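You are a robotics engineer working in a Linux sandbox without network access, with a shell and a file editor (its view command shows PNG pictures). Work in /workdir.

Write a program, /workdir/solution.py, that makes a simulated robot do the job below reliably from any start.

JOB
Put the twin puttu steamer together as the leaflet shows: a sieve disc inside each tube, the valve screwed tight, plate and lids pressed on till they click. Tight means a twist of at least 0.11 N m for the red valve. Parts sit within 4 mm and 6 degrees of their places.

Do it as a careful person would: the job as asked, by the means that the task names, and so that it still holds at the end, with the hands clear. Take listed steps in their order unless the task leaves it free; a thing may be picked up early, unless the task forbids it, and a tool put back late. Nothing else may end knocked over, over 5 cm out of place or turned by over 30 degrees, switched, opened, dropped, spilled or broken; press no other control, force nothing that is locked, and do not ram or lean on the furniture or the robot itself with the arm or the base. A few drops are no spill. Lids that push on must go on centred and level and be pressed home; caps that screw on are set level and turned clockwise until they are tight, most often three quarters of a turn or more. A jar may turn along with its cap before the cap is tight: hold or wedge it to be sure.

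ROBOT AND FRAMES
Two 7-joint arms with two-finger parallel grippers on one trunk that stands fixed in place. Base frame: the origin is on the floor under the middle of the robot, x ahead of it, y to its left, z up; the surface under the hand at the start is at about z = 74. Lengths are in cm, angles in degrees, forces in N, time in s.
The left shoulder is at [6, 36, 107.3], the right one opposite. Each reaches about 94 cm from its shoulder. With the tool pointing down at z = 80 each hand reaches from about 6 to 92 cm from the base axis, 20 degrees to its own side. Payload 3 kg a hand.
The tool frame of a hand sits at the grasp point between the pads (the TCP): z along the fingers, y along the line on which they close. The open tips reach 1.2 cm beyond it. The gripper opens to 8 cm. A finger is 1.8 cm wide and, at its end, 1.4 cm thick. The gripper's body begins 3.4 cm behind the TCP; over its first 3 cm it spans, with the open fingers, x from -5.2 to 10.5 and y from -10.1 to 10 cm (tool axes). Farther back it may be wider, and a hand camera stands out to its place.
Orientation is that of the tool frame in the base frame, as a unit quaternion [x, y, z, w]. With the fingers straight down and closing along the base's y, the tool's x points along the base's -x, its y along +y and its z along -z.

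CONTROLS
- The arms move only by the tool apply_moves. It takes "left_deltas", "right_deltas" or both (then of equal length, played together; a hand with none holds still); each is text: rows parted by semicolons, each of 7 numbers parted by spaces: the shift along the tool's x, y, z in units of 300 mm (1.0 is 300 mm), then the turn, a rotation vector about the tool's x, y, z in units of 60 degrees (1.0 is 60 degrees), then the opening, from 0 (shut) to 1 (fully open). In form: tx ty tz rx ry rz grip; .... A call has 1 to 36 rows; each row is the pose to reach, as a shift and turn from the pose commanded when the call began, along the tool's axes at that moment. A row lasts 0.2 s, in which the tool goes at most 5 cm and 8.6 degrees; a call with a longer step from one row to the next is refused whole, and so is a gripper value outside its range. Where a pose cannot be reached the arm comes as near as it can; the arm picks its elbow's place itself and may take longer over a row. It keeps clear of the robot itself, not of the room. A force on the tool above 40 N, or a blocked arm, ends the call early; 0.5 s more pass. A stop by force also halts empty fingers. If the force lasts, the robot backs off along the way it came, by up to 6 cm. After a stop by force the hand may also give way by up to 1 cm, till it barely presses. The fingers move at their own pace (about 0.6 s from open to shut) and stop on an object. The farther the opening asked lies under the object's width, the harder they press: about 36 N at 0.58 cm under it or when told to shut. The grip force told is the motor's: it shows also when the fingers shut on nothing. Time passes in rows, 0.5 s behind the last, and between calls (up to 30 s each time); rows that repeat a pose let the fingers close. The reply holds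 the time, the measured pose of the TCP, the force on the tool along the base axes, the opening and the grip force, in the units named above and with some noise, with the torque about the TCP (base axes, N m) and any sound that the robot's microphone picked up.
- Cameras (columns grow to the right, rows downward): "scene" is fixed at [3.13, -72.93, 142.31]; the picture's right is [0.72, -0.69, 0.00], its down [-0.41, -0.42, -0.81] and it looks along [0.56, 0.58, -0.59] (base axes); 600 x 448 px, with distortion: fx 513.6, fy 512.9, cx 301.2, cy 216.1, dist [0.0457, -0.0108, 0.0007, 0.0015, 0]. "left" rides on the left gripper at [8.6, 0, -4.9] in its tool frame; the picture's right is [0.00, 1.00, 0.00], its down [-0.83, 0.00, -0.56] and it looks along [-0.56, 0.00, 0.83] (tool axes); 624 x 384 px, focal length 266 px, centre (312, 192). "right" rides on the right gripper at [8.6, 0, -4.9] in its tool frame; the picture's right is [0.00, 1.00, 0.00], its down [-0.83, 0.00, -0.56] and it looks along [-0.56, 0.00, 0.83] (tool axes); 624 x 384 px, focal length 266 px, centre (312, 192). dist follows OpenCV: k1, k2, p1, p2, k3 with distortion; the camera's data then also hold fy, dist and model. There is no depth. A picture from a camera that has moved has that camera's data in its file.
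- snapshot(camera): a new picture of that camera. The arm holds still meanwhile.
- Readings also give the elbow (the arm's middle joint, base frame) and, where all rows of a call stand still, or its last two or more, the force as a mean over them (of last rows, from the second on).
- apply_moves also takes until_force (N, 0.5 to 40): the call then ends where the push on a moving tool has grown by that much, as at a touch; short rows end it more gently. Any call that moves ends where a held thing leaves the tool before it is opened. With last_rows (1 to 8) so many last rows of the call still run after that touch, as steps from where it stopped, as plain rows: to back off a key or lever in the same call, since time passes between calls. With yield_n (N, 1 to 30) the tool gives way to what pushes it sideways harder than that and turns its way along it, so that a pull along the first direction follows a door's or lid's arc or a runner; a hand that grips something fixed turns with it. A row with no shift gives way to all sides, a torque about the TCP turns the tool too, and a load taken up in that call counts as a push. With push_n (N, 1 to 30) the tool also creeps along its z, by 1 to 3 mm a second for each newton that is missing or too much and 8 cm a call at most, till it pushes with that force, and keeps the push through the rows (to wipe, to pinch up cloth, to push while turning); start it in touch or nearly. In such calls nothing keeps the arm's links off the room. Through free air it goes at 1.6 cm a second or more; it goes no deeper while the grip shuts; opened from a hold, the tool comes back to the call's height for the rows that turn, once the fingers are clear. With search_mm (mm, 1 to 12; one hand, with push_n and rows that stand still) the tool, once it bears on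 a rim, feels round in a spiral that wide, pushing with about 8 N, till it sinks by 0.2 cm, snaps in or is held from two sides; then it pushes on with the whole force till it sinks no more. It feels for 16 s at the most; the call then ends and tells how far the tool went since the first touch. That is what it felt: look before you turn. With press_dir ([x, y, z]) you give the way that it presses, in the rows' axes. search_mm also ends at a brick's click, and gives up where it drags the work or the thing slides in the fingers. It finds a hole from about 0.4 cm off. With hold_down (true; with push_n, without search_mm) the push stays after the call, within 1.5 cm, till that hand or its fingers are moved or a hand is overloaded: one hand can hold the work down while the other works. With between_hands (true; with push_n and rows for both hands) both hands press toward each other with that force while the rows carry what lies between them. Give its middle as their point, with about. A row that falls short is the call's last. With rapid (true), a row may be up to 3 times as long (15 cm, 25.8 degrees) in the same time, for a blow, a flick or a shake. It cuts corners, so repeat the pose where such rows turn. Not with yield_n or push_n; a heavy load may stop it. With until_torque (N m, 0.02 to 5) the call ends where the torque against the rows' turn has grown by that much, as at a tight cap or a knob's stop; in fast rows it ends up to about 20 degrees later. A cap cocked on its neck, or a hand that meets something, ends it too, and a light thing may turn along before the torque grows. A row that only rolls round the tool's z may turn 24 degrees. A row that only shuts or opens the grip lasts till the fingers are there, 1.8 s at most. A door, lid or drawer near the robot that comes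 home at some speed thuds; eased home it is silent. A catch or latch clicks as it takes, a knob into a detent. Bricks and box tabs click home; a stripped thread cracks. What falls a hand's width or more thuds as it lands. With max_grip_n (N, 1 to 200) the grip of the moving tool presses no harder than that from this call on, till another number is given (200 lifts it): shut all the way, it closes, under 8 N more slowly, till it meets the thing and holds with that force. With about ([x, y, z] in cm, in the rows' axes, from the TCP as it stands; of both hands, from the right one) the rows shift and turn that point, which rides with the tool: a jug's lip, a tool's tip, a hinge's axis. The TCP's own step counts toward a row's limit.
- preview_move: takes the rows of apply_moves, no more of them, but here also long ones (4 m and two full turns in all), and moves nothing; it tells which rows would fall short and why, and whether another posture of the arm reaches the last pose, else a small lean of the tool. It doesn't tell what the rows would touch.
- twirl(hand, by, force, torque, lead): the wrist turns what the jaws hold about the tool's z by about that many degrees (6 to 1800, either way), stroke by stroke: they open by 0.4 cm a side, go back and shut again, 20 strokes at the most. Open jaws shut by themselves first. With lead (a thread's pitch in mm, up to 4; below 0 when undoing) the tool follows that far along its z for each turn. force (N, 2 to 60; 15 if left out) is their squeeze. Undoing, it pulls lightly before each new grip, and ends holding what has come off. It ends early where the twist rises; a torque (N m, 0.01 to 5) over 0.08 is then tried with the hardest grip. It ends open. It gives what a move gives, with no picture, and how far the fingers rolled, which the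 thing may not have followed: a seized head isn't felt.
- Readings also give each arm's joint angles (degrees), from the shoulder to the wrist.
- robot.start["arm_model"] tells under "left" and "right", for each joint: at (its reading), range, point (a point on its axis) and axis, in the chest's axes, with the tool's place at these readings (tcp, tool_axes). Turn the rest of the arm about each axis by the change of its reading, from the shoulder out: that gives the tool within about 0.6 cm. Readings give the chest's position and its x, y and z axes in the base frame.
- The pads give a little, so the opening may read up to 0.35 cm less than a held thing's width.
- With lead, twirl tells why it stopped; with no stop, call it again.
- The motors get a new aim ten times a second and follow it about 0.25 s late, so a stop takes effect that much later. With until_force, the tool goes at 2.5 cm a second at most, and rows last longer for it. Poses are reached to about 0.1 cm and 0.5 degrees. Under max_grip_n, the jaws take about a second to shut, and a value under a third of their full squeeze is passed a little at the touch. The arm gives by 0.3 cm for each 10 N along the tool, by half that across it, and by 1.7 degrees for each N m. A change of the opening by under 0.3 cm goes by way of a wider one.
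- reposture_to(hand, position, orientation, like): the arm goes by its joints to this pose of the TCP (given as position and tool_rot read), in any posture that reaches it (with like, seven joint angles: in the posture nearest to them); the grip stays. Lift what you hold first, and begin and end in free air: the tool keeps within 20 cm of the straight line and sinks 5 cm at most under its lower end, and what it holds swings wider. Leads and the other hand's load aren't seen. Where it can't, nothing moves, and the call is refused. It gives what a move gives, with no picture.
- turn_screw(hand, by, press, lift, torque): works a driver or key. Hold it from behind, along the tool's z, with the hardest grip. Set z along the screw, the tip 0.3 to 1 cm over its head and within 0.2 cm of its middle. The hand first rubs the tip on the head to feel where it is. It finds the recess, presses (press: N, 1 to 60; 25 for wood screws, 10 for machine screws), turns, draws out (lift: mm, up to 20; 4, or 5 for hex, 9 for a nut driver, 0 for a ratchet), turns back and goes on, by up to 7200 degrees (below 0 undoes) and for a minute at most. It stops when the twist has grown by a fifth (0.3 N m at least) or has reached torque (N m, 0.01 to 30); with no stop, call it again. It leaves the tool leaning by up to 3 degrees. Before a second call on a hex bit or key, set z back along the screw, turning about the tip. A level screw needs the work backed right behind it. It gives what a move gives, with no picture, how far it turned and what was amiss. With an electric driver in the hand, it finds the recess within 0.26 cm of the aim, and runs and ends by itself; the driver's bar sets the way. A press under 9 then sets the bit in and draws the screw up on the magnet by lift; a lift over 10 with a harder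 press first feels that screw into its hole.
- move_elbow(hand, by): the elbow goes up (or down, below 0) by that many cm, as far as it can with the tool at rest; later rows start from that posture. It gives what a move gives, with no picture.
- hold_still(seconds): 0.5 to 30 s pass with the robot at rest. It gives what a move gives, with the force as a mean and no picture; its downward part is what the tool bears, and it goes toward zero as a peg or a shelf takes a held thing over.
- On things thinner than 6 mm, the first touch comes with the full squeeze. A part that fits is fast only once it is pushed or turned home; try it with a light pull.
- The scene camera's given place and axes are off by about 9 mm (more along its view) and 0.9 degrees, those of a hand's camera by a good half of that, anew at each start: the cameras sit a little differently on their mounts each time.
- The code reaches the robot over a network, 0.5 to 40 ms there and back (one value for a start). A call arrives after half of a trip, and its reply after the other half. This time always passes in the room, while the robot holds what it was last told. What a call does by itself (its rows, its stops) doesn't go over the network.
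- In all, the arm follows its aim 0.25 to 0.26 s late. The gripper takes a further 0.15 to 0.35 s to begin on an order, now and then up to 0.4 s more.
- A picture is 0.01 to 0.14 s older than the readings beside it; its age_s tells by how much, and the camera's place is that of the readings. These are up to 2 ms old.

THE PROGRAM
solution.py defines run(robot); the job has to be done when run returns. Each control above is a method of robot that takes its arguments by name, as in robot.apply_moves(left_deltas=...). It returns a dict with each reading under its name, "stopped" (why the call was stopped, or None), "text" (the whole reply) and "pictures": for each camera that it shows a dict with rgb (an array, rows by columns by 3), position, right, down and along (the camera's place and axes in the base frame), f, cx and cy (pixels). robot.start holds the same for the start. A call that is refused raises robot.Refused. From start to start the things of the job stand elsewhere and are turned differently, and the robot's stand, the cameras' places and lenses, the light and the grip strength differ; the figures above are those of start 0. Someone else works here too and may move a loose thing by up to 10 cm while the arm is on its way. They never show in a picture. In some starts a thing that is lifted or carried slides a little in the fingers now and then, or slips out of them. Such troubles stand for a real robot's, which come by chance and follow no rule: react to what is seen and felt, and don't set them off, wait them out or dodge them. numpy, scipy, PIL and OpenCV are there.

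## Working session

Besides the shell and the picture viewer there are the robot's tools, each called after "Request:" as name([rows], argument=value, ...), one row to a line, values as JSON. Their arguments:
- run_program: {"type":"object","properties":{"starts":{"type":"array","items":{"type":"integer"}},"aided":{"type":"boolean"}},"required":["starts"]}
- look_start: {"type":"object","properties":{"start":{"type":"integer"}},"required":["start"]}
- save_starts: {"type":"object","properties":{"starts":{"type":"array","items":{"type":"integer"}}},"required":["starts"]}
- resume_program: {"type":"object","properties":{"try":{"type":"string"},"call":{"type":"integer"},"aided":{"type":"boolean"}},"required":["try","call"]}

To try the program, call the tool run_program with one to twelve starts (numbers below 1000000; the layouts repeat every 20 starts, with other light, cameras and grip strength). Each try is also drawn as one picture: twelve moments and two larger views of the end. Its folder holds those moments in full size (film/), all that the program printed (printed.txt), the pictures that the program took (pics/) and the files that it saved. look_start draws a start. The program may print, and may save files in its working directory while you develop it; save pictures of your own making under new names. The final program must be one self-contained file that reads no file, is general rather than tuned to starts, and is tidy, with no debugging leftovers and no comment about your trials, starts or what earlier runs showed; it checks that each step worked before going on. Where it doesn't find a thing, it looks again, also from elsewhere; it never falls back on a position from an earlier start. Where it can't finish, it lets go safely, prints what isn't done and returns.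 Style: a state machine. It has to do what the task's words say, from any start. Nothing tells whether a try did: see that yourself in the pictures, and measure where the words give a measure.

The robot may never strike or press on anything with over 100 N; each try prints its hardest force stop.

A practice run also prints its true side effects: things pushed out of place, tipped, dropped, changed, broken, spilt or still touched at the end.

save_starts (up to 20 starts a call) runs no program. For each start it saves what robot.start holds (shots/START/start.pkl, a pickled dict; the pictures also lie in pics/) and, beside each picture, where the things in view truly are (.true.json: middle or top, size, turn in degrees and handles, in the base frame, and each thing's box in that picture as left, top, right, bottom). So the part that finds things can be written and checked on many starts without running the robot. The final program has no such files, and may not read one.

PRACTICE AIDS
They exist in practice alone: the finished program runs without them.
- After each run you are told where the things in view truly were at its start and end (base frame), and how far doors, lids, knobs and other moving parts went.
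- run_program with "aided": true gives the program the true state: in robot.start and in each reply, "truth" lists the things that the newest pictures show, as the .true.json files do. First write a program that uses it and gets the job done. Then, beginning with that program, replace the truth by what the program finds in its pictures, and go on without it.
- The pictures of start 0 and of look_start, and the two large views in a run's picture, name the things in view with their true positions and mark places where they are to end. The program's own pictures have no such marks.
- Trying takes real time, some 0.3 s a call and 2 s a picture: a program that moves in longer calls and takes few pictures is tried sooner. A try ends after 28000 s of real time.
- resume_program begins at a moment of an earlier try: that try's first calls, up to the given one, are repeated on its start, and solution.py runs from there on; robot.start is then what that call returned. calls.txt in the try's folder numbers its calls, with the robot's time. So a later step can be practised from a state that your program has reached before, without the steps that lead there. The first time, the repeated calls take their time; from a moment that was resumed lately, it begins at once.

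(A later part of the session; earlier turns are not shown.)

```bash
cd /workdir && sed -n 520,900p solution.py
```

```text
            if self.pose[2, 3] < top - 0.2:
                return True
        return False

    def take(self, part):
        self.load, self.hold, self.span, self.taken = part, inverse(self.pose) @ part.pose, self.width, self.pose

    def grip(self, opening):
        self.opening = opening
        self.play([self.pose], rest=2)

    def shut_on(self, name, least, most):
        """Shut the fingers, in small steps over the widths where they should meet the thing."""
        steps = np.arange(most + 0.2, least - 0.5, -0.4)
        self.opening = 0.0
        self.play([self.pose] * len(steps), rest=2, openings=steps)
        if not least < self.width < most:
            raise Mishap(f'the fingers shut to {self.width} cm on the {name}')

    def room(self, frame, obstacles, opening=None):
        """Least distance of the hand and forearm, and of the fingers, from the things about."""
        hand = carry(frame, HAND)
        fingers = carry(frame, finger_points(self.opening if opening is None else opening))
        links = self.posture(frame).links
        return (min(obstacles.distance(hand).min(), hand[:, 2].min() - TABLE,
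                    obstacles.distance(links).min() - LINK_RADIUS, links[:, 2].min() - TABLE - LINK_RADIUS),
                obstacles.distance(fingers).min())

    def clear_height(self, frame, obstacles):
        """The least height, at this place and turn, at which the hand clears all, and its load even if it swings."""
        low, high = TABLE, TABLE + 42
        while high - low > 0.5:
            trial = at_height(frame, (low + high) / 2)
            room = min(self.room(trial, obstacles))
            if self.load:
                outline = carry(self.hold, self.load.outline())
                load, swing = carry(trial, outline), 0.35 * np.abs(outline[:, :1]) * UP
                room = min(room, obstacles.distance(load - swing).min() + 0.7, load[:, 2].min() - TABLE + 0.7)
            low, high = (low, trial[2, 3]) if room > 2.5 else (trial[2, 3], high)
        return high

    def steeper(self, frame):
        """The pose with no more lean than the wrist can keep while it turns."""
        yaw, lean, roll = self.heading(frame)
        return pose(frame[:3, 3], yaw, np.clip(lean, -36, 30), roll) @ DOWN

    def travel(self, goal, obstacles):
        """Go over the things in the way: an empty hand at one height, a load slowly and as low as it can."""
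        start = self.pose
        speed, ramp = (1.6, 2.0) if self.load else (4.6, 0.0)
        way, level = [start], at_height(goal, start[2, 3])
        for station in (self.steeper(start), self.steeper(level), level):
            way += self.line(way[-1], station, speed) if max(gap(way[-1], station)) > 0.01 else []
        needs = np.array([self.clear_height(frame, obstacles) for frame in way])
        needs[[0, -1]] = np.maximum(needs[[0, -1]], (start[2, 3], goal[2, 3]))
        rows = np.arange(len(way))
        heights = (needs - ramp * np.maximum(0, np.abs(rows[:, None] - rows) - 2)).max(axis=1)
        way = [at_height(frame, height) for frame, height in zip(way, heights)]
        self.follow(self.line(start, way[0], speed) + way[1:] + self.line(way[-1], goal, speed))


# ------------------------------------------------------------------ planning

LEANS = (0, 12, -12, 24, -24, 36, -36)
SPINS = range(0, 360, 15)
LOOK_HEIGHT = 9.0

# pick is the part's pose, turned about its axis to suit the grasp (the tool's pose in that frame).  place is
# where it is to go: in the frame of its seat in that slot or, without a slot, in the base frame.
Transfer = namedtuple('Transfer', 'cost arm part pick grasp slot place')
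Target = namedtuple('Target', 'slot places cost', defaults=(0.0,))
Tightening = namedtuple('Tightening', 'cost turner holder wedge')


def crowds(arm, frame, links):
    """Whether the hand or the forearm would come near the other arm where that is parked."""
    parked = np.linspace(arm.shoulder[:2], arm.parking[:2, 3], 8) * (1, -1)
    return nearest(carry(frame, HAND)[:, :2], parked) < 14.5 or nearest(links[:, :2], parked) < 12 + LINK_RADIUS


def strain(arm, frame, above=0.0):
    """What a tool pose costs the arm, if it must also get this far above it; infinite beyond its limits."""
    posture = arm.posture(frame)
    failures = sum(apart(frame, aim) < 5 and gap(frame, aim)[1] < 20 for aim in arm.shunned)
    if posture.strain == math.inf or failures >= MOST_FAILURES or crowds(arm, frame, posture.links):
        return math.inf
    return max(posture.strain, arm.posture(raised(frame, above)).strain) + 1.5 * failures


def pose_cost(arm, frame, opening, obstacles, own, above):
    """Strain plus the risk of touching; own holds what the fingers, but not the hand, may come near."""
    points = carry(frame, HAND)
    cost = strain(arm, frame, above) if points[:, 2].min() > TABLE + 1.0 else math.inf
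    if cost == math.inf:
        return cost
    hand, fingers = arm.room(frame, obstacles, opening)
    if hand < 1.0 or fingers < 0.4 or own.distance(points).min() < 0.4:
        return math.inf
    return cost + max(0, 3.5 - hand) + max(0, 1.5 - fingers)


def cheapest(arm, frames, grasp, opening, obstacles, own, above):
    """The least cost of holding a part in one of these poses, and that pose's number."""
    return min((pose_cost(arm, frame @ grasp, opening, obstacles, own, above), k) for k, frame in enumerate(frames))


def grasps(part):
    """Tool poses in the part's frame, each with what it costs."""
    if part.fall:
        rest = resting(part.kind, part.fall.lean)
        for rank, (z, yaw) in enumerate(part.fall.holds):
            for flip, lean in itertools.product((0, 180), (0, *range(-35, 76, 10))):
                tool = pose(carry(rest, z * UP), yaw + flip, lean) @ DOWN
                lowest = carry(tool, finger_points(0))[:, 2].min()
                yield inverse(rest) @ raised(tool, max(0, TABLE + 0.2 - lowest)), abs(lean) / 30 + 2 * rank
        return
    for lift, (x, y, z, yaw), lean in itertools.product((0, 0.4)[:1 + part.perched], part.kind.holds, LEANS):
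        angle = math.radians(lean)
        corner = TIP * (math.cos(angle) - 1) + 0.9 * abs(math.sin(angle))
        grasp = pose((x, y, z + corner + lift), yaw, lean) @ DOWN
        hides_seat = x * grasp[0, 0] < 0
        yield grasp, abs(lean) / 8 + abs(wrap(2 * yaw)) / 80 + 1.5 * hides_seat + 3 * lift


def beneath(world, kind, slot):
    """The fitted parts that the fingers come near by design when this part is seated."""
    shared = [part for part in world.steamer() if part.kind in (POT, GASKET, PLATE)]
    return shared + [part for part in world.steamer() if part.slot == slot and part.kind in (SIEVE, TUBE)
                     and kind is not VALVE]


def seat_target(kind, slot, cost=0.0):
    return Target(slot, [pose(yaw=spin) for spin in (SPINS if kind.round else (0,))], cost)


def table_target(kind, spot, lean=0.0):
    return Target(None, [resting(kind, lean, spin, spot) for spin in SPINS[::2]])


def placing(world, arm, part, grasp, target, without=()):
    """The least cost of having a part at a target with this grasp, and the place for that."""
    if target.slot is None:
        base, near, opening = np.eye(4), [], (part.fall or part.kind).opening
    else:
        base, near, opening = world.seat(part.kind, target.slot), beneath(world, part.kind, target.slot), part.kind.release
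    frames = [base @ place for place in target.places]
    own = Obstacles(near + ([] if part.fall else [Part(part.kind, frames[0])]))
    cost, k = cheapest(arm, frames, grasp, opening, world.obstacles([part, *near, *without]), own, 8.0)
    return cost + target.cost, target.places[k]


def plan_transfer(world, arms, part, targets, without=()):
    """The cheapest way to take a part to one of the targets."""
    best = None
    around, own = world.obstacles([part, *without]), Obstacles([] if part.fall else [part])
    spins = SPINS if part.kind.round and not 45 < tilt(part.pose) < 160 else (0,)
    picks = [part.pose @ pose(yaw=spin) for spin in spins]
    for arm, (grasp, cost) in itertools.product(arms, grasps(part)):
        if best and cost >= best.cost:
            continue
        picking, k = cheapest(arm, picks, grasp, (part.fall or part.kind).opening, around, own, 14.0)
        for target in targets if picking < math.inf else ():
            more, place = placing(world, arm, part, grasp, target, without)
            if cost + picking + more < (best.cost if best else math.inf):
                best = Transfer(cost + picking + more, arm, part, picks[k], grasp, target.slot, place)
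    return best


def vantage(point, distance, yaw, lean):
    """The tool pose from which the hand's camera looks at a point from this far."""
    frame = pose(point, yaw, lean) @ DOWN
    return frame @ pose(-CAMERA_MOUNT - distance * CAMERA_ALONG)


def wedges():
    """Tool poses in the pot's frame with the shut fingers beside a handle, where they stop it turning clockwise."""
    tips = np.array(list(itertools.product((-0.9, 0.9), (-1.4, 1.4), (-0.9, TIP))))
    for yaw, skew, lean in itertools.product((0, 180), range(-40, 41, 10), (-16, -22, -28, -35, -43, -52)):
        frame = pose((-HANDLE.middle, 0, HANDLE.height), skew, lean) @ DOWN
        frame[1, 3] = HANDLE.half_width + 0.25 - carry(frame, tips)[:, 1].min()
        yield pose(yaw=yaw) @ frame, abs(skew) / 40


def over_valve(arm, valve, twist=0.0):
    """The tool pose that holds the valve from straight above."""
    return pose(carry(valve, VALVE.holds[0][:3]), arm.bearing(valve) + twist) @ DOWN


def plan_tightening(world, arms, plate, without=()):
    """Which hand turns the valve, and where the other one wedges a handle of the pot."""
    best = None
    around = world.obstacles([*world.steamer(), *without])
    steamer = Obstacles(world.steamer() + [Part(PLATE, plate)])
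    valve = plate @ pose((*NIPPLE, VALVE.seat - PLATE.seat))
    for turner, holder in itertools.permutations(arms):
        turning = over_valve(turner, valve)
        sweep = np.vstack([carry(turning @ pose(yaw=yaw), HAND) for yaw in range(0, 360, 20)])
        effort = strain(turner, turning, 10.0)
        if effort == math.inf or around.distance(sweep).min() < 1.0:
            continue
        turner_links = turner.posture(turning).links

        def off_sweep(points):
            side = np.hypot(*(points[:, :2] - valve[:2, 3]).T) - np.hypot(*HAND[:, :2].T).max()
            return np.maximum(side, sweep[:, 2].min() - points[:, 2]).min()
        for wedge, cost in wedges():
            frame = world.pot.pose @ wedge
            hand, (_, links, wrists) = carry(frame, HAND), holder.posture(frame)
            room = min(off_sweep(hand), off_sweep(links) - LINK_RADIUS,
                       nearest(links, turner_links) - 2 * LINK_RADIUS, nearest(turner_links, hand) - LINK_RADIUS)
            if room > 1.5 and len(wrists):
                cost += max(0, 5 - room) + max(0, 2 + LINK_RADIUS - off_sweep(wrists))
                cost += effort + pose_cost(holder, frame, 0.0, around, steamer, 12.0)
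                if cost < (best.cost if best else math.inf):
                    best = Tightening(cost, turner, holder, wedge)
    return best


def free_spots(world, part):
    """Points on the table with room for a part, the roomiest and nearest first."""
    grid = np.array([(x, y, TABLE) for x in np.arange(40, 73, 4.0) for y in np.arange(-44, 45, 4.0)])
    room = world.obstacles([part]).distance(grid) - max(part.kind.radius, part.kind.height / 2 if part.fall else 0)
    merit = np.minimum(room, 12) - 0.08 * np.linalg.norm(grid - part.middle, axis=1)
    spots = []
    for index in np.argsort(-merit):
        if room[index] > 3 and all(np.linalg.norm(grid[index] - spot) > 9 for spot in spots):
            spots.append(grid[index])
    return spots


# ------------------------------------------------------------------ edges in pictures

# An edge's colour says how its inner side differs from its outer one, as weights for the
# differences of log brightness, log red/green and log green/blue.
COLOURS = {'grey': (0, -6.5, 0), 'pale': (1.5, -6.5, 0), 'dark': (-2.5, 0, 0), 'red': (0, 3.0, -1.5),
           'orange': (0, 3.0, 1.5), 'brass': (0, 0, 3.5), 'any': (0, 0, 0), 'line': (0, 0, 0)}

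# A ring is the corner between a flat face (looking up, 1, or down, -1) and a round wall (an
# inner wall has a negative radius).  It shows with its face, with its wall, or as an outline.
Ring = namedtuple('Ring', 'radius z face shows colour at', defaults=((0.0, 0.0),))
Flanks = namedtuple('Flanks', 'radius low high colour at', defaults=((0.0, 0.0),))
Straight = namedtuple('Straight', 'start end inward colour')


def outline(radius, low, high, colour, at=(0.0, 0.0)):
    return [Ring(radius, high, 1, 'outline', colour, at), Ring(radius, low, -1, 'outline', colour, at),
            Flanks(radius, low, high, colour, at)]


def handle_edges(side):
    return [Straight((side * 12.15, -1.7, 6.44), (side * 12.15, 1.7, 6.44), (-side, 0, 0), 'grey')] + [
        Straight((side * 9.4, y, 6.4), (side * 11.6, y, 6.4), (0, -y, 0), 'grey') for y in (-2.37, 2.37)]


EDGES = {
    POT: [Ring(8.21, 9.55, 1, 'face', 'grey'), Ring(-7.56, 9.39, 1, 'wall', 'any'),
          *handle_edges(1), *handle_edges(-1)],
    GASKET: [Ring(8.22, 1.44, 1, 'face', 'orange'), Ring(-7.02, 1.43, 1, 'outline', 'orange'),
             Ring(-6.96, 0.02, -1, 'outline', 'orange')],
    PLATE: [Ring(8.21, 1.47, 1, 'face', 'grey'), *outline(0.35, 1.55, 2.65, 'brass', NIPPLE),
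            *(Ring(3.0, 3.61, 1, 'face', 'line', at) for at in SOCKETS),
            *(Flanks(0.42, 1.5, 2.4, 'brass', at) for at in SOCKETS)],
    VALVE: [Ring(1.2, 2.56, 1, 'outline', 'red'), Ring(1.2, 2.62, 1, 'wall', 'any'),
            Ring(1.27, 0.67, -1, 'outline', 'red'), Flanks(1.29, 0.7, 2.5, 'red'), Ring(0.8, 0.0, -1, 'outline', 'red')],
    SIEVE: [Ring(2.2, 0.31, 1, 'face', 'pale'), Ring(2.2, 0.0, -1, 'wall', 'any'),
            Ring(0.79, 3.46, 1, 'face', 'pale'), Flanks(0.8, 0.5, 3.4, 'any')],
    TUBE: [Ring(2.52, 13.51, 1, 'face', 'line'), Ring(2.61, 10.56, 1, 'wall', 'dark'),
           Ring(2.7, 6.13, -1, 'wall', 'dark'), Flanks(2.72, 6.2, 10.4, 'dark')],
    LID: [Ring(2.83, 1.08, 1, 'face', 'grey'), *outline(1.0, 1.86, 2.93, 'dark')],
    LEAFLET: [Straight((0, -20, 0), (0, 20, 0), (1, 0, 1.7), 'grey'),
              *(Straight((0, y, 0), (9.2, y, 16), (0, -y, 0), 'grey') for y in (-21, 21))],
}

FALLEN_EDGES = {
    VALVE: outline(1.27, 0.67, 2.58, 'red') + outline(0.8, 0.0, 0.65, 'red')[1:],
    SIEVE: outline(2.2, 0.0, 0.33, 'any') + outline(0.8, 0.35, 3.48, 'pale'),
    TUBE: [Ring(2.55, 0.0, -1, 'outline', 'pale'), Flanks(2.55, 0.0, 6.1, 'pale'), *EDGES[TUBE][1:],
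           Ring(2.55, 13.5, 1, 'outline', 'pale'), Flanks(2.55, 10.55, 13.5, 'pale')],
    LID: [Ring(2.98, 0.0, -1, 'face', 'pale'), Ring(2.83, 1.08, 1, 'outline', 'pale'), *EDGES[LID][1:]],
}

Samples = namedtuple('Samples', 'points normals weights line plain')


class Camera:
    """A hand's camera: where it is said to sit on the tool, and how far off that is."""

    def __init__(self, picture, tool):
        self.mount = inverse(tool) @ self.stated(picture)
        self.error = np.eye(4)

    @staticmethod
    def stated(picture):
        frame = pose(picture['position'])
        frame[:3, :3] = Rotation.from_matrix(np.column_stack([picture[k] for k in ('right', 'down', 'along')])).as_matrix()
        return frame


class View:
    """One picture of a hand's camera."""

    def __init__(self, picture, camera, opening):
        self.camera, self.opening = camera, opening
        self.stated = camera.stated(picture)
        self.tool = self.stated @ inverse(camera.mount)
        self.focal, self.centre = picture['f'], np.array([picture['cx'], picture['cy']]) - 0.5
        self.size = np.array(picture['rgb'].shape[1::-1])
        self.rgb = picture['rgb']
        self.blurred = {}

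    @property
    def pose(self):
        return self.stated @ self.camera.error

    def distance(self, part):
        return np.linalg.norm(self.pose[:3, 3] - carry(part.pose, part.kind.height * UP))

    def image(self, blur, stride=1):
        """Planes: the root of red, green and blue, then log brightness, log red/green and log green/blue."""
        if blur not in self.blurred:
            rgb = cv2.GaussianBlur(self.rgb.astype(np.float32), (0, 0), blur)[::stride, ::stride] + 6
            red, green, blue = np.log(rgb).transpose(2, 0, 1)
            self.blurred[blur] = np.sqrt(rgb), np.dstack([np.log(rgb.mean(axis=2)), red - green, green - blue])
        return self.blurred[blur]

    def pixels(self, points):
        local = carry(inverse(self.pose), points)
        return local[..., :2] / np.maximum(local[..., 2:], 0.1) * self.focal + self.centre

    def inside(self, pixels, margin=3):
        return ((pixels > margin) & (pixels < self.size - 1 - margin)).all(axis=-1)

    def behind_fingers(self, points):
        frame = inverse(self.tool)
        start, eye = carry(frame, points)[..., None, :], carry(frame, self.pose[:3, 3])
        low, high = (np.array(corners) for corners in zip(*finger_boxes(self.opening)))
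        ray = eye - start + 1e-9
        one, other = (low - 0.12 - start) / ray, (high + 0.12 - start) / ray
        enter, leave = np.minimum(one, other).max(axis=-1), np.maximum(one, other).min(axis=-1)
        return (np.maximum(enter, 0) < np.minimum(leave, 1)).any(axis=-1)

    def shows(self, points):
        return self.inside(self.pixels(points)) & ~self.behind_fingers(points)

    def hidden(self, points, part, margin):
        """Which points a part hides, taken to be larger by the margin."""
        frame = inverse(part.pose)
        local, eye = carry(frame, points), carry(frame, self.pose[:3, 3])
        ray = eye - local + 1e-9
        hidden = np.zeros(len(points), bool)
        for solid in part.kind.solids:
            ends = np.sort((np.array([[solid.low - margin], [solid.high + margin]]) - local[:, 2]) / ray[:, 2], axis=0)
            first, last = np.clip(ends, 0, 1)
            flat = local[:, :2] - solid.at
            nearest = np.clip(-(flat * ray[:, :2]).sum(axis=1) / (ray[:, :2] ** 2).sum(axis=1), first, last)
            radii = [np.hypot(*(flat + share[:, None] * ray[:, :2]).T) for share in (nearest, first, last)]
            hidden |= (first < last) & (radii[0] < solid.radius + margin) & (np.maximum(*radii[1:]) > solid.bore - margin)
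        return hidden

    def trace(self, edge, eye, spacing):
        """Points, tangents and inward directions along an edge, in its part's frame."""
        if isinstance(edge, Straight):
            start, end = np.array(edge.start, float), np.array(edge.end, float)
            points = np.linspace(start, end, 2 + int(np.linalg.norm(end - start) / spacing))
            return points, unit(end - start) + 0 * points, unit(np.array(edge.inward, float)) + 0 * points
        centre = np.array([*edge.at, 0.0])
        if isinstance(edge, Flanks):
            away = np.hypot(*(eye - centre)[:2])
            heights = np.linspace(edge.low, edge.high, 3 + int((edge.high - edge.low) / spacing))[1:-1]
            if away < edge.radius + 0.25 * abs(eye[2] - edge.high):
                heights = heights[:0]
            aside = math.acos(min(edge.radius / away, 1))
            turn = math.atan2(*(eye - centre)[1::-1]) + np.repeat([-aside, aside], len(heights))
            out = np.column_stack([np.cos(turn), np.sin(turn), 0 * turn])
            return centre + edge.radius * out + np.outer(np.tile(heights, 2), UP), UP + 0 * out, -out
        turn = np.linspace(0, 2 * math.pi, int(np.clip(6.3 * abs(edge.radius) / spacing, 12, 120)), endpoint=False)
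        out = np.column_stack([np.cos(turn), np.sin(turn), 0 * turn])
        points = centre + abs(edge.radius) * out + edge.z * UP
        wall, face = out * np.sign(edge.radius), edge.face * UP + 0 * out
        sees_wall, sees_face = (((eye - points) * normal).sum(axis=1) > 0 for normal in (wall, face))
        shown, inward = {'face': (sees_face, -wall), 'wall': (sees_wall, -face),
```

```bash
cd /workdir && cat dev.sh final.sh dev/sum.sh; cat src/z_dev.py; cat dev/t52.py; cat runs/043_start135/printed.txt
```

```text
#!/bin/sh
cd /workdir; ./mk.sh src/a_base.py src/b_world.py src/c_motion.py src/d_plan.py src/e_edges.py src/e_find.py src/f_job.py src/z_dev.py; python3 -m pyflakes solution.py 2>/dev/null; python3 -c "import solution"
#!/bin/sh
cd /workdir; cat src/a_base.py src/b_world.py src/c_motion.py src/d_plan.py src/e_edges.py src/e_find.py src/f_job.py | grep -v '# DEV' > solution.py
python3 - <<'P'
s=open('/workdir/solution.py').read().rstrip('\n')+'\n'; open('/workdir/solution.py','w').write(s)
P
python3 -m pyflakes solution.py; python3 -c "import solution"; wc solution.py; awk 'length>125' solution.py | wc -l
#!/bin/bash
cd /workdir; for d in runs/$1_*; do echo -n "${d:9}: seats "; grep -E "seat (gasket|plate|valve|sieve|tube|lid) " $d/out.txt | awk '{printf substr($4,1,1)}'; echo -n " felt $(grep -c felt $d/out.txt) slid $(grep -c 'SLID score' $d/out.txt) press $(grep -c ' press ' $d/out.txt) "; grep -E "Trace|Error|: the|: no|found no way|WATCHDOG|Not done|put together|thud|pop|crack|limit at|END" $d/out.txt | sed 's/^\[\([0-9]*\) [0-9]*s\] */\1 /; s/The steamer is put together./OK/' | cut -c1-140 | tr '\n' '|'; echo; done


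# ---- development wrapper
import pickle as _pickle, sys as _sys, time as _time, traceback as _tb, builtins as _b
_run = run; WALL = 3600
def run(robot):
    LOG = []; out = open('out.txt', 'w'); t0 = _time.time(); jobs = []
    def pr(*a, **k):
        _b.print('[%d %.0fs]' % (len(LOG), max([e['r'].get('time', 0) for e in LOG[-4:]] + [0])), *a, file=out, flush=True)
    globals()['print'] = pr
    class Proxy:
        start = robot.start; Refused = robot.Refused
        def __getattr__(s, name):
            def f(**kw):
                fr = _sys._getframe(1); chain = []; job = None
                while fr:
                    if isinstance(fr.f_locals.get('self'), Job): job = fr.f_locals['self']; chain.append(fr.f_code.co_name)
                    fr = fr.f_back
                if _time.time() - t0 > WALL or len(LOG) > 1100: pr('WATCHDOG'); raise SystemExit
                r = getattr(robot, name)(**kw)
                e = dict(name=name, kw=kw, state=chain[-2] if len(chain) > 1 else '', wall=_time.time() - t0,
                         r={k: v for k, v in r.items() if k not in ('pictures',) and (k != 'text' or name == 'preview_move' or r.get('stopped'))})
                if name == 'snapshot':
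                    e['cam'] = {k: v for k, v in r['pictures'][kw['camera']].items() if k != 'rgb'}
                    if job:
                        w = job.world
                        e['world'] = [(p.kind.name, p.pose.copy(), p.slot) for p in [w.pot] + w.parts if p]
                        e['leaflet'] = w.leaflet and w.leaflet.pose
                        e['arms'] = {a.name: (a.load and a.load.kind.name, None if a.hold is None else a.hold.copy()) for a in job.arms}
                        pl = job.plan
                        e['plan'] = pl and (pl.part.kind.name, pl.slot, pl.part.pose.copy())
                        e['mounts'] = {k: v.error.copy() for k, v in job.eyes.cameras.items()}
                LOG.append(e)
                if r.get('heard'): pr('heard', r['heard'])
                if r.get('stopped') and not any(k.startswith('until') for k in kw): pr('stopped', r['stopped'][:150])
                if name == 'snapshot' and job and r.get('truth'):
                    for a in job.arms:
                        if a.load:
                            c = carry(a.pose @ a.hold, (0, 0, a.load.kind.height / 2))
                            t = min(r['truth'], key=lambda t: np.linalg.norm(t['centre'] - c)); pr('      true held', t['name'], np.round(a.pose[:3, :3].T @ (t['centre'] - c), 2), t['tilt'])
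                if len(LOG) % 25 == 0: _pickle.dump(LOG, open('log.pkl', 'wb'))
                return r
            return f
    try: _run(Proxy())
    except SystemExit: pass
    except Exception: pr(_tb.format_exc())
    import resource; pr('END wall %.0f cpu %.0f rss %.0f' % (_time.time() - t0, _time.process_time(), resource.getrusage(0).ru_maxrss / 1e3))
    _pickle.dump(LOG, open('log.pkl', 'wb'))
import sys
argv=sys.argv; sys.argv=argv[:1]
exec(open('/workdir/dev/tplan.py').read())
rng=np.random.default_rng(0); out=[]
for rep in range(int(argv[1])):
  row=[]
  for s in range(20):
    j=make_job(s); w=j.world
    g=w.loose(GASKET)[0]; g.pose=w.seat(GASKET,0); g.slot=0
    p=w.loose(PLATE)[0]
    if rep:
        p.pose=p.pose@pose(yaw=rng.uniform(0,360)); w.pot.pose=w.pot.pose@pose(yaw=rng.uniform(0,360))
    n=0
    try:
        while 1:
            j.choose(); q=j.plan
            if q.slot is not None or n>3: break
            n+=1; q.part.pose=j.target()
        row.append('%s%.0f'%('A'*n,q.cost))
    except Mishap: row.append('FAIL')
  print(' '.join('%4s'%r for r in row),flush=True)
bring: the plate has swung in the fingers
bring: the plate slipped out of the fingers
bring: the plate has swung in the fingers
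bring: the plate has swung in the fingers
bring: the plate has swung in the fingers
The steamer is put together.
```

```bash
cd /workdir && ./dev.sh && grep -n "holds=((0, 0, 3.0, 90)" solution.py
```

```text
146:             holds=((0, 0, 3.0, 90), (0, 0, 3.0, -90)), width=(2.1, 3.1), opening=3.3, release=3.3,
```

Request:
run_program(starts=[135,77,89,211], aided=true)

```text
start 135: the program ran to its end; ended at 1274 s after 587 calls; force stops 0; side effects: none; picture: runs/044_start135/film.png
truly, at the start (base frame, cm): puttu pot middle [60.0, 0.0, 78.7], turned -90.0 degrees; orange gasket middle [72.4, -31.3, 74.8], turned -81.0 degrees; sieve disc middle [78.0, 33.4, 75.8], turned 37.0 degrees; puttu tube middle [39.5, 4.5, 80.7], turned 164.0 degrees; sieve disc middle [55.1, 39.4, 75.8], turned 140.0 degrees; puttu tube middle [38.7, -11.8, 80.7], turned -123.0 degrees; socket plate middle [49.4, 22.4, 75.8], turned -88.0 degrees; red valve middle [68.5, 19.7, 75.3], turned -87.0 degrees; tube lid middle [55.5, -22.8, 75.5], turned 10.0 degrees; tube lid middle [53.8, -40.7, 75.5], turned -51.0 degrees; leaflet middle [86.4, -7.4, 87.3], turned -81.0 degrees
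truly, at the end (base frame, cm): puttu pot middle [59.7, -0.5, 78.7], turned -95.0 degrees; orange gasket middle [59.7, -0.5, 83.0], turned -56.0 degrees; sieve disc middle [71.8, -2.8, 75.8], turned 107.0 degrees; puttu tube middle [39.5, 4.5, 80.7], turned 164.0 degrees; sieve disc middle [60.2, 3.3, 85.9], turned 107.0 degrees; puttu tube middle [38.7, -11.8, 80.7], turned -123.0 degrees; socket plate middle [59.7, -0.5, 84.4], turned -97.0 degrees; red valve middle [54.0, 0.2, 85.5], turned -33.0 degrees; tube lid middle [55.5, -22.8, 75.5], turned 10.0 degrees; tube lid middle [53.8, -40.7, 75.5], turned -51.0 degrees

start 77: the program ran to its end; ended at 1280 s after 584 calls; force stops 0; side effects: none; picture: runs/044_start77/film.png
truly, at the start (base frame, cm): puttu pot middle [45.3, -5.9, 78.7], turned 79.0 degrees; orange gasket middle [75.0, -23.6, 74.8], turned -86.0 degrees; sieve disc middle [63.1, -9.6, 75.8], turned -72.0 degrees; puttu tube middle [50.2, -27.7, 80.7], turned -146.0 degrees; sieve disc middle [70.6, 16.7, 75.8], turned 81.0 degrees; puttu tube middle [72.8, 0.6, 80.7], turned -62.0 degrees; socket plate middle [39.3, 19.8, 75.8], turned 84.0 degrees; red valve middle [71.7, 30.7, 75.3], turned -73.0 degrees; tube lid middle [54.0, -43.8, 75.5], turned -104.0 degrees; tube lid middle [68.7, -39.3, 75.5], turned 178.0 degrees
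truly, at the end (base frame, cm): puttu pot middle [45.3, -5.9, 78.7], turned 79.0 degrees; orange gasket middle [45.3, -5.9, 83.0], turned -50.0 degrees; sieve disc middle [63.1, -9.6, 75.8], turned -72.0 degrees; puttu tube middle [50.2, -27.7, 80.7], turned -146.0 degrees; sieve disc middle [70.6, 16.7, 75.8], turned 81.0 degrees; puttu tube middle [72.8, 0.6, 80.7], turned -62.0 degrees; socket plate middle [39.9, 36.0, 75.8], turned 90.0 degrees; red valve middle [71.7, 30.7, 75.3], turned -73.0 degrees; tube lid middle [54.0, -43.8, 75.5], turned -104.0 degrees; tube lid middle [68.7, -39.3, 75.5], turned 178.0 degrees

start 89: the program ran to its end; ended at 696 s after 329 calls; force stops 0; side effects: none; picture: runs/044_start89/film.png
truly, at the start (base frame, cm): puttu pot middle [60.6, -3.9, 78.7], turned 178.0 degrees; orange gasket middle [73.0, -34.7, 74.8], turned -83.0 degrees; sieve disc middle [73.5, 38.8, 75.8], turned 158.0 degrees; puttu tube middle [40.2, -4.2, 80.7], turned 129.0 degrees; sieve disc middle [82.0, 17.5, 75.8], turned 6.0 degrees; puttu tube middle [46.5, -21.0, 80.7], turned -134.0 degrees; socket plate middle [50.4, 18.2, 75.8], turned -109.0 degrees; red valve middle [50.7, 35.8, 75.3], turned 98.0 degrees; tube lid middle [51.0, -48.2, 75.5], turned -171.0 degrees; leaflet middle [87.6, -11.2, 87.3], turned -83.0 degrees
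truly, at the end (base frame, cm): puttu pot middle [60.9, -4.1, 78.7], turned 176.0 degrees; orange gasket middle [61.0, -4.1, 83.0], turned -56.0 degrees; puttu tube middle [64.7, -4.4, 90.9], turned 140.0 degrees; puttu tube middle [57.1, -3.8, 90.9], turned -138.0 degrees; socket plate middle [60.9, -4.1, 84.4], turned -4.0 degrees; red valve middle [60.5, -9.9, 85.5], turned 49.0 degrees; tube lid middle [64.7, -4.4, 98.3], turned -130.0 degrees; tube lid middle [57.1, -3.8, 98.3], turned 114.0 degrees

start 211: the program ran to its end; ended at 506 s after 246 calls; force stops 0; side effects: none; picture: runs/044_start211/film.png
truly, at the start (base frame, cm): puttu pot middle [55.7, 7.7, 78.7], turned -175.0 degrees; orange gasket middle [75.1, -23.9, 74.7], turned 6.0 degrees; sieve disc middle [82.9, 21.6, 75.8], turned -94.0 degrees; puttu tube middle [63.9, -7.9, 80.7], turned -94.0 degrees; sieve disc middle [81.2, 3.3, 75.8], turned -9.0 degrees; puttu tube middle [53.2, -21.4, 80.7], turned -30.0 degrees; socket plate middle [67.8, 45.2, 75.8], turned 44.0 degrees; red valve middle [72.2, 23.5, 75.3], turned -60.0 degrees; tube lid middle [60.0, -43.2, 75.5], turned -78.0 degrees; tube lid middle [77.6, -42.4, 75.5], turned -22.0 degrees
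truly, at the end (base frame, cm): puttu pot middle [56.0, 7.8, 78.7], turned -177.0 degrees; orange gasket middle [56.1, 7.8, 83.0], turned 9.0 degrees; puttu tube middle [59.8, 8.0, 90.9], turned -75.0 degrees; puttu tube middle [52.3, 7.7, 90.9], turned 3.0 degrees; socket plate middle [56.0, 7.8, 84.4], turned 3.0 degrees; red valve middle [56.4, 2.0, 85.5], turned -103.0 degrees; tube lid middle [59.8, 8.0, 98.3], turned -30.0 degrees; tube lid middle [52.3, 7.7, 98.3], turned 26.0 degrees
```

```bash
cd /workdir && cp sol_042.py /tmp/keep.py; dev/sum.sh 044; echo; grep -v "true held" runs/044_start135/out.txt | cut -c1-170 | head -90
```

```text
start135: seats gpvs felt 1 slid 13 press 1 58 stopped stopped in row 14 (left hand): the held thing left the tool; the commanded pose is now the measured one|58 bring: the plate slipped out of the fingers|81 approach: the plate is no longer where it was|112 seat: the steamer is no longer where it was|150 seat: the steamer is no longer where it was|185 bring: the steamer is no longer where it was|220 bring: the steamer is no longer where it was|255 bring: the steamer is no longer where it was|290 bring: the steamer is no longer where it was|406 stopped stopped in row 17 (left hand): the held thing left the tool; the commanded pose is now the measured one|406 bring: the sieve slipped out of the fingers|458 stopped stopped in row 10 (left hand): the held thing left the tool; the commanded pose is now the measured one|458 bring: the sieve slipped out of the fingers|485 stopped stopped in row 13 (left hand): the held thing left the tool; the commanded pose is now the measured one|485 bring: the sieve slipped out of the fingers|512 heard thud|512 stopped stopped in row 17 (left hand): the held thing left the tool; the commanded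 pose is now the measured one|512 bring: the sieve slipped out of the fingers|530 choose: found no way to do the next step|543 choose: found no way to do the next step|557 choose: found no way to do the next step|571 choose: found no way to do the next step|585 choose: found no way to do the next step|587 Not done: a sieve is not fitted; a tube is not fitted; a lid is not fitted|587 END wall 1363 cpu 165 rss 241|
start211: seats gpvssttll felt 0 slid 7 press 1 246 OK|246 END wall 552 cpu 31 rss 238|
start77: seats g felt 0 slid 22 press 0 60 bring: the steamer is no longer where it was|95 bring: the steamer is no longer where it was|129 bring: the steamer is no longer where it was|164 bring: the steamer is no longer where it was|198 bring: the steamer is no longer where it was|226 approach: the plate is no longer where it was|255 bring: the steamer is no longer where it was|291 bring: the steamer is no longer where it was|327 bring: the steamer is no longer where it was|363 bring: the steamer is no longer where it was|400 bring: the steamer is no longer where it was|433 grasp: the plate is no longer where it was|464 bring: the steamer is no longer where it was|497 grasp: the plate is no longer where it was|525 grasp: the plate is no longer where it was|555 bring: the steamer is no longer where it was|583 approach: the plate is no longer where it was|584 Not done: a plate is not fitted; a valve is not fitted; a sieve is not fitted; a tube is not fitted; a lid is not fitted; the valve is n|584 END wall 1372 cpu 184 rss 238|
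start89: seats gpvssttll felt 1 slid 5 press 1 58 bring: the steamer is no longer where it was|193 approach: the sieve is no longer where it was|329 OK|329 END wall 751 cpu 52 rss 239|

[30 58s]    calibrated [0.7  0.8  0.78 0.75 0.73 0.8  0.75 0.74] [-0.21  0.14  0.05 -0.04  0.33  0.16] [-0.11  0.1  -0.17 -0.84 -0.2   0.13]
[31 63s]    locate ['pot'] 1 score 0.72 [-0.    0.01 -0.  ] turn 0.0 
[31 63s]     lid 0.93 [ 53.8 -40.6  75.5] tilt 0  False
[31 63s]     lid 0.93 [ 55.5 -22.8  75.5] tilt 0  False
[31 63s]     gasket 0.87 [ 72.4 -31.2  74.7] tilt 0  False
[31 63s]     gasket 0.87 [ 72.4 -31.2  74.7] tilt 0  True
[31 63s]     gasket 0.87 [ 72.4 -31.2  74.7] tilt 0  True
[31 63s]     tube 0.83 [39.4  4.6 80.8] tilt 0  False
[31 63s]     tube 0.81 [ 38.7 -11.8  80.8] tilt 0  False
[31 63s]     plate 0.78 [49.4 22.4 75.8] tilt 0  False
[31 63s]     sieve 0.77 [78.  33.4 75.8] tilt 0  False
[31 63s]     valve 0.77 [68.5 19.8 75.3] tilt 0  False
[31 63s]     sieve 0.76 [55.1 39.4 75.7] tilt 0  False
[31 63s]     sieve 0.40 [ 55.2 -22.9  75.8] tilt 0  True
[31 63s] == gasket right 0 cost 0.1 [ 0. -0.  0.] [30.  0. -0.]
[33 78s]    locate ['gasket'] 1 score 0.80 [ 0.04 -0.02  0.  ] turn 0.0 
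[35 80s]    locate ['gasket'] 1 score 0.79 [-0.04 -0.02  0.  ] turn 0.0 
[39 86s]    locate ['gasket'] 1 score 0.71 [-0.12 -0.21 -0.  ] turn 0.0 
[41 94s]    hold gasket was 0.62
[41 94s]       SLID score 0.81 [ 0.01 -0.02  0.09] [ 0.8  0.3 -0. ]
[41 94s]    locate ['pot'] 1 score 0.69 [ 0.04 -0.04 -0.  ] turn 0.0 
[43 95s]    hold gasket was 0.79
[43 95s]    locate ['pot'] 1 score 0.68 [-0.02 -0.02 -0.  ] turn 0.0 
[45 98s]    seat gasket off [-0.01 -0.02  0.96] [0.0, -0.4, -1.1]
[48 102s]    locate ['gasket'] 1 score 0.87 [ 0.03  0.04 -0.02] turn 0.2 
[48 102s]    home gasket True [ 0.03  0.04 -0.02] tilt 0.2
[48 102s]    locate ['gasket'] 1 score 0.87 [ 0.03  0.03 -0.  ] turn 0.0 
[48 102s] == plate left 1 cost 8.8 [ 2. -0.  0.] [-0.  0. -0.]
[51 112s]    locate ['plate'] 1 score 0.83 [ 0.01  0.04 -0.  ] turn 0.1 
[53 113s]    locate ['plate'] 1 score 0.71 [-0.    0.02 -0.  ] turn 0.0 
[57 124s]    locate ['plate'] 1 score 0.67 [ 0.01  0.07 -0.  ] turn 0.1 
[58 127s] stopped stopped in row 14 (left hand): the held thing left the tool; the commanded pose is now the measured one
[58 127s] bring: the plate slipped out of the fingers
[71 148s]    locate ['pot', 'gasket'] 2 score 0.86 [-0.04  0.02  0.  ] turn 0.0 
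[71 148s]     lid 0.93 [ 55.5 -22.8  75.5] tilt 0  False
[71 148s]     lid 0.93 [ 53.8 -40.6  75.5] tilt 0  False
[71 148s]     tube 0.83 [39.4  4.6 80.8] tilt 0  False
[71 148s]     tube 0.80 [ 38.7 -11.8  80.8] tilt 0  False
[71 148s]     sieve 0.79 [78.  33.4 75.8] tilt 0  False
[71 148s]     valve 0.77 [68.5 19.8 75.3] tilt 0  False
[71 148s]     plate 0.77 [51.6 20.1 75.8] tilt 0  False
[71 148s]     sieve 0.76 [55.1 39.4 75.8] tilt 0  False
[71 148s]     plate 0.46 [51.7 20.  75.8] tilt 0  True
[71 148s]     sieve 0.40 [ 55.2 -23.   75.8] tilt 0  True
[76 167s]     plate 0.79 [51.6 20.1 75.8] tilt 0  False
[76 167s] == plate right 1 cost 10.1 [5. 0. 0.] [-0.  0. -0.]
[79 179s]    locate ['plate'] 1 score 0.83 [ 0.04 -0.05 -0.  ] turn 0.2 
[81 181s]    locate ['plate'] 1 score 0.05 [ 0.13 -0.04  0.  ] turn 4.3 
[81 181s] approach: the plate is no longer where it was
[94 204s]    locate ['pot', 'gasket'] 2 score 0.85 [-0. -0. -0.] turn 0.1 
[94 204s]     lid 0.93 [ 53.8 -40.7  75.5] tilt 0  False
[94 204s]     lid 0.93 [ 55.5 -22.8  75.5] tilt 0  False
[94 204s]     tube 0.83 [39.5  4.6 80.8] tilt 0  False
[94 204s]     tube 0.81 [ 38.7 -11.8  80.8] tilt 0  False
[94 204s]     plate 0.79 [58.4 24.9 75.8] tilt 0  False
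[94 204s]     sieve 0.78 [78.  33.4 75.8] tilt 0  False
[94 204s]     valve 0.76 [68.5 19.8 75.3] tilt 0  False
[94 204s]     sieve 0.75 [55.1 39.4 75.7] tilt 0  False
[94 204s]     plate 0.49 [58.5 24.8 75.8] tilt 0  True
[94 204s]     sieve 0.41 [ 55.2 -22.8  75.8] tilt 0  True
[99 223s]     plate 0.81 [58.4 24.9 75.8] tilt 0  False
[99 223s] == plate left 0 cost 11.5 [ 7. -0.  0.] [180.  -0.   0.]
[101 228s]    locate ['plate'] 1 score 0.83 [-0.01  0.02 -0.  ] turn 0.0 
[103 230s]    locate ['plate'] 1 score 0.74 [ 0.01 -0.   -0.  ] turn 0.0 
[107 236s]    locate ['plate'] 1 score 0.71 [ 0.    0.09 -0.  ] turn 0.0 
[110 244s]    hold plate was 0.37
[110 244s]       SLID score 0.69 [ 0.01 -0.07  0.06] [ 0.2 -0.   0. ]
[110 244s]    locate ['pot', 'gasket'] 2 score 0.32 [-0.02  0.13  0.  ] turn 0.0 
[112 246s]    hold plate was 0.62
[112 246s]       SLID score 0.70 [-0.02  0.01 -0.03] [-0.  -0.1 -0. ]
[112 246s]    locate ['pot', 'gasket'] 2 score 0.00 [0. 0. 0.] turn 0.0 
[112 246s] seat: the steamer is no longer where it was
[115 255s]    hold plate was 0.07
[115 255s]       SLID score 0.73 [-0.18  0.08  0.59] [-0.4 -0.3 -0. ]
[132 285s]    locate ['pot', 'gasket'] 2 score 0.86 [ 0.04 -0.12  0.  ] turn 0.0 
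[132 285s]     lid 0.93 [ 53.8 -40.6  75.5] tilt 0  False
[132 285s]     lid 0.93 [ 55.5 -22.8  75.5] tilt 0  False
[132 285s]     tube 0.82 [39.5  4.6 80.8] tilt 0  False
[132 285s]     tube 0.80 [ 38.7 -11.8  80.8] tilt 0  False
[132 285s]     sieve 0.78 [78.  33.4 75.8] tilt 0  False
[132 285s]     plate 0.78 [68.  44.  75.8] tilt 0  False
[132 285s]     valve 0.77 [68.5 19.8 75.3] tilt 0  False
[132 285s]     sieve 0.76 [55.1 39.4 75.8] tilt 0  False
[132 285s]     plate 0.67 [68.  43.8 75.8] tilt 0  True
[132 285s]     sieve 0.41 [ 55.2 -22.9  75.8] tilt 0  True
[137 306s]     plate 0.83 [68.  44.1 75.8] tilt 0  False
[137 306s] == plate left 1 cost 10.3 [-0. -0.  0.] [-0.  0. -0.]
[139 311s]    locate ['plate'] 1 score 0.83 [ 0.01 -0.01 -0.  ] turn 0.0 
[141 313s]    locate ['plate'] 1 score 0.71 [-0.    0.03 -0.  ] turn 0.0 
[145 318s]    locate ['plate'] 1 score 0.64 [-0.03  0.1  -0.  ] turn 0.3 
```

```bash
cd /workdir && cut -c1-170 runs/044_start77/out.txt | head -70
```

```text
[30 57s]    calibrated [0.77 0.81 0.79 0.78 0.74 0.82 0.81 0.75] [ 0.08  0.73  0.38 -0.24  0.17  0.04] [-0.2   0.12 -0.25  0.46  0.06 -0.15]
[31 62s]    locate ['pot'] 1 score 0.75 [ 0.01 -0.   -0.  ] turn 0.1 
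[31 62s]     lid 0.93 [ 68.6 -39.3  75.5] tilt 0  False
[31 62s]     lid 0.93 [ 53.9 -43.8  75.5] tilt 0  False
[31 62s]     gasket 0.87 [ 74.9 -23.6  74.7] tilt 0  False
[31 62s]     gasket 0.87 [ 74.9 -23.6  74.7] tilt 0  True
[31 62s]     gasket 0.87 [ 74.9 -23.6  74.7] tilt 0  True
[31 62s]     sieve 0.79 [63.  -9.7 75.8] tilt 0  False
[31 62s]     valve 0.78 [71.7 30.7 75.3] tilt 0  False
[31 62s]     sieve 0.76 [70.6 16.6 75.8] tilt 0  False
[31 62s]     tube 0.76 [ 50.1 -27.7  80.8] tilt 0  False
[31 62s]     plate 0.75 [39.3 19.8 75.8] tilt 0  False
[31 62s]     tube 0.72 [72.8  0.6 80.8] tilt 0  False
[31 62s]     sieve 0.42 [ 68.3 -39.1  75.8] tilt 0  True
[31 62s]     gasket 0.41 [ 74.5 -23.1  74.7] tilt 0  True
[31 62s]     sieve 0.38 [ 53.8 -45.5  75.8] tilt 0  True
[31 62s] == gasket right 0 cost 0.1 [0. 0. 0.] [34.  0. -0.]
[33 78s]    locate ['gasket'] 1 score 0.82 [ 0.05  0.03 -0.  ] turn 0.0 
[35 79s]    locate ['gasket'] 1 score 0.80 [-0.04 -0.03 -0.  ] turn 0.0 
[39 85s]    locate ['gasket'] 1 score 0.73 [-0.15 -0.09 -0.  ] turn 0.0 
[41 92s]       true held orange gasket [0.05 0.04 0.05] 1
[41 92s]    hold gasket was 0.50
[41 92s]       SLID score 0.80 [ 0.02 -0.01  0.12] [ 0.9 -0.4  0. ]
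[41 92s]    locate ['pot'] 1 score 0.65 [ 0.04  0.   -0.  ] turn 0.3 
[43 93s]       true held orange gasket [ 0.   -0.03 -0.03] 1
[43 93s]    hold gasket was 0.79
[43 93s]    locate ['pot'] 1 score 0.64 [-0.03  0.01 -0.  ] turn 0.0 
[45 96s]    seat gasket off [ 0.03 -0.01  0.95] [0.1, 0.8, -0.7]
[48 100s]    locate ['gasket'] 1 score 0.88 [ 0.01  0.06 -0.05] turn 0.2 
[48 100s]    home gasket True [ 0.01  0.06 -0.05] tilt 0.2
[48 100s]    locate ['gasket'] 1 score 0.88 [ 0.02  0.03 -0.  ] turn 0.0 
[48 100s] == plate left 1 cost 8.6 [-6.  0.  0.] [169.  -0.   0.]
[51 109s]    locate ['plate'] 1 score 0.82 [ 0.01  0.02 -0.  ] turn 0.1 
[53 111s]    locate ['plate'] 1 score 0.58 [ 0.    0.02 -0.  ] turn 0.1 
[57 117s]    locate ['plate'] 1 score 0.49 [ 0.01  0.01 -0.  ] turn 0.1 
[60 124s]       true held socket plate [ 0.02 -0.03 -0.03] 0
[60 124s]    hold plate was 0.46
[60 124s]       SLID score 0.65 [ 0.05 -0.01  0.04] [-0.  -0.1  0. ]
[60 124s]    locate ['pot', 'gasket'] 2 score 0.00 [0. 0. 0.] turn 0.0 
[60 124s] bring: the steamer is no longer where it was
[63 133s]       true held socket plate [-0.05 -0.01 -0.09] 0
[63 133s]    hold plate was 0.58
[63 133s]       SLID score 0.76 [-0.07  0.02  0.  ] [-0.  0.  0.]
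[80 162s]    locate ['pot', 'gasket'] 2 score 0.88 [-0.04 -0.03 -0.  ] turn 0.3 
[80 162s]     lid 0.93 [ 68.6 -39.3  75.5] tilt 0  False
[80 162s]     lid 0.93 [ 53.9 -43.8  75.5] tilt 0  False
[80 162s]     sieve 0.80 [63.1 -9.6 75.8] tilt 0  False
[80 162s]     plate 0.78 [48.1 36.  75.8] tilt 0  False
[80 162s]     plate 0.78 [48.1 36.  75.8] tilt 0  True
[80 162s]     valve 0.78 [71.7 30.7 75.3] tilt 0  False
[80 162s]     sieve 0.77 [70.6 16.6 75.8] tilt 0  False
[80 162s]     tube 0.76 [ 50.1 -27.7  80.8] tilt 0  False
[80 162s]     tube 0.73 [72.8  0.6 80.8] tilt 0  False
[80 162s]     sieve 0.45 [ 68.2 -39.2  75.8] tilt 0  True
[80 162s]     sieve 0.42 [ 54.  -43.3  75.8] tilt 0  True
[85 181s]     plate 0.84 [48.1 36.  75.8] tilt 0  False
[85 181s] == plate left 1 cost 9.6 [-180.   -0.    0.] [-11.   0.  -0.]
[87 188s]    locate ['plate'] 1 score 0.77 [ 0.02  0.   -0.  ] turn 0.2 
[89 190s]    locate ['plate'] 1 score 0.67 [-0.  0. -0.] turn 0.1 
[93 196s]    locate ['plate'] 1 score 0.63 [ 0.04 -0.01 -0.  ] turn 0.0 
[95 204s]       true held socket plate [-0.09 -0.07  0.02] 0
[95 204s]    hold plate was 0.37
[95 204s]       SLID score 0.67 [-0.11 -0.02  0.06] [0.1 0.  0. ]
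[95 204s]    locate ['pot', 'gasket'] 2 score 0.00 [0. 0. 0.] turn 0.0 
[95 204s] bring: the steamer is no longer where it was
[97 212s]       true held socket plate [ 0.03 -0.03 -0.01] 0
[97 212s]    hold plate was 0.74
[114 240s]    locate ['pot', 'gasket'] 2 score 0.88 [ 0.01  0.01 -0.  ] turn 0.0 
[114 240s]     lid 0.93 [ 68.6 -39.3  75.5] tilt 0  False
[114 240s]     lid 0.93 [ 53.9 -43.8  75.5] tilt 0  False
```

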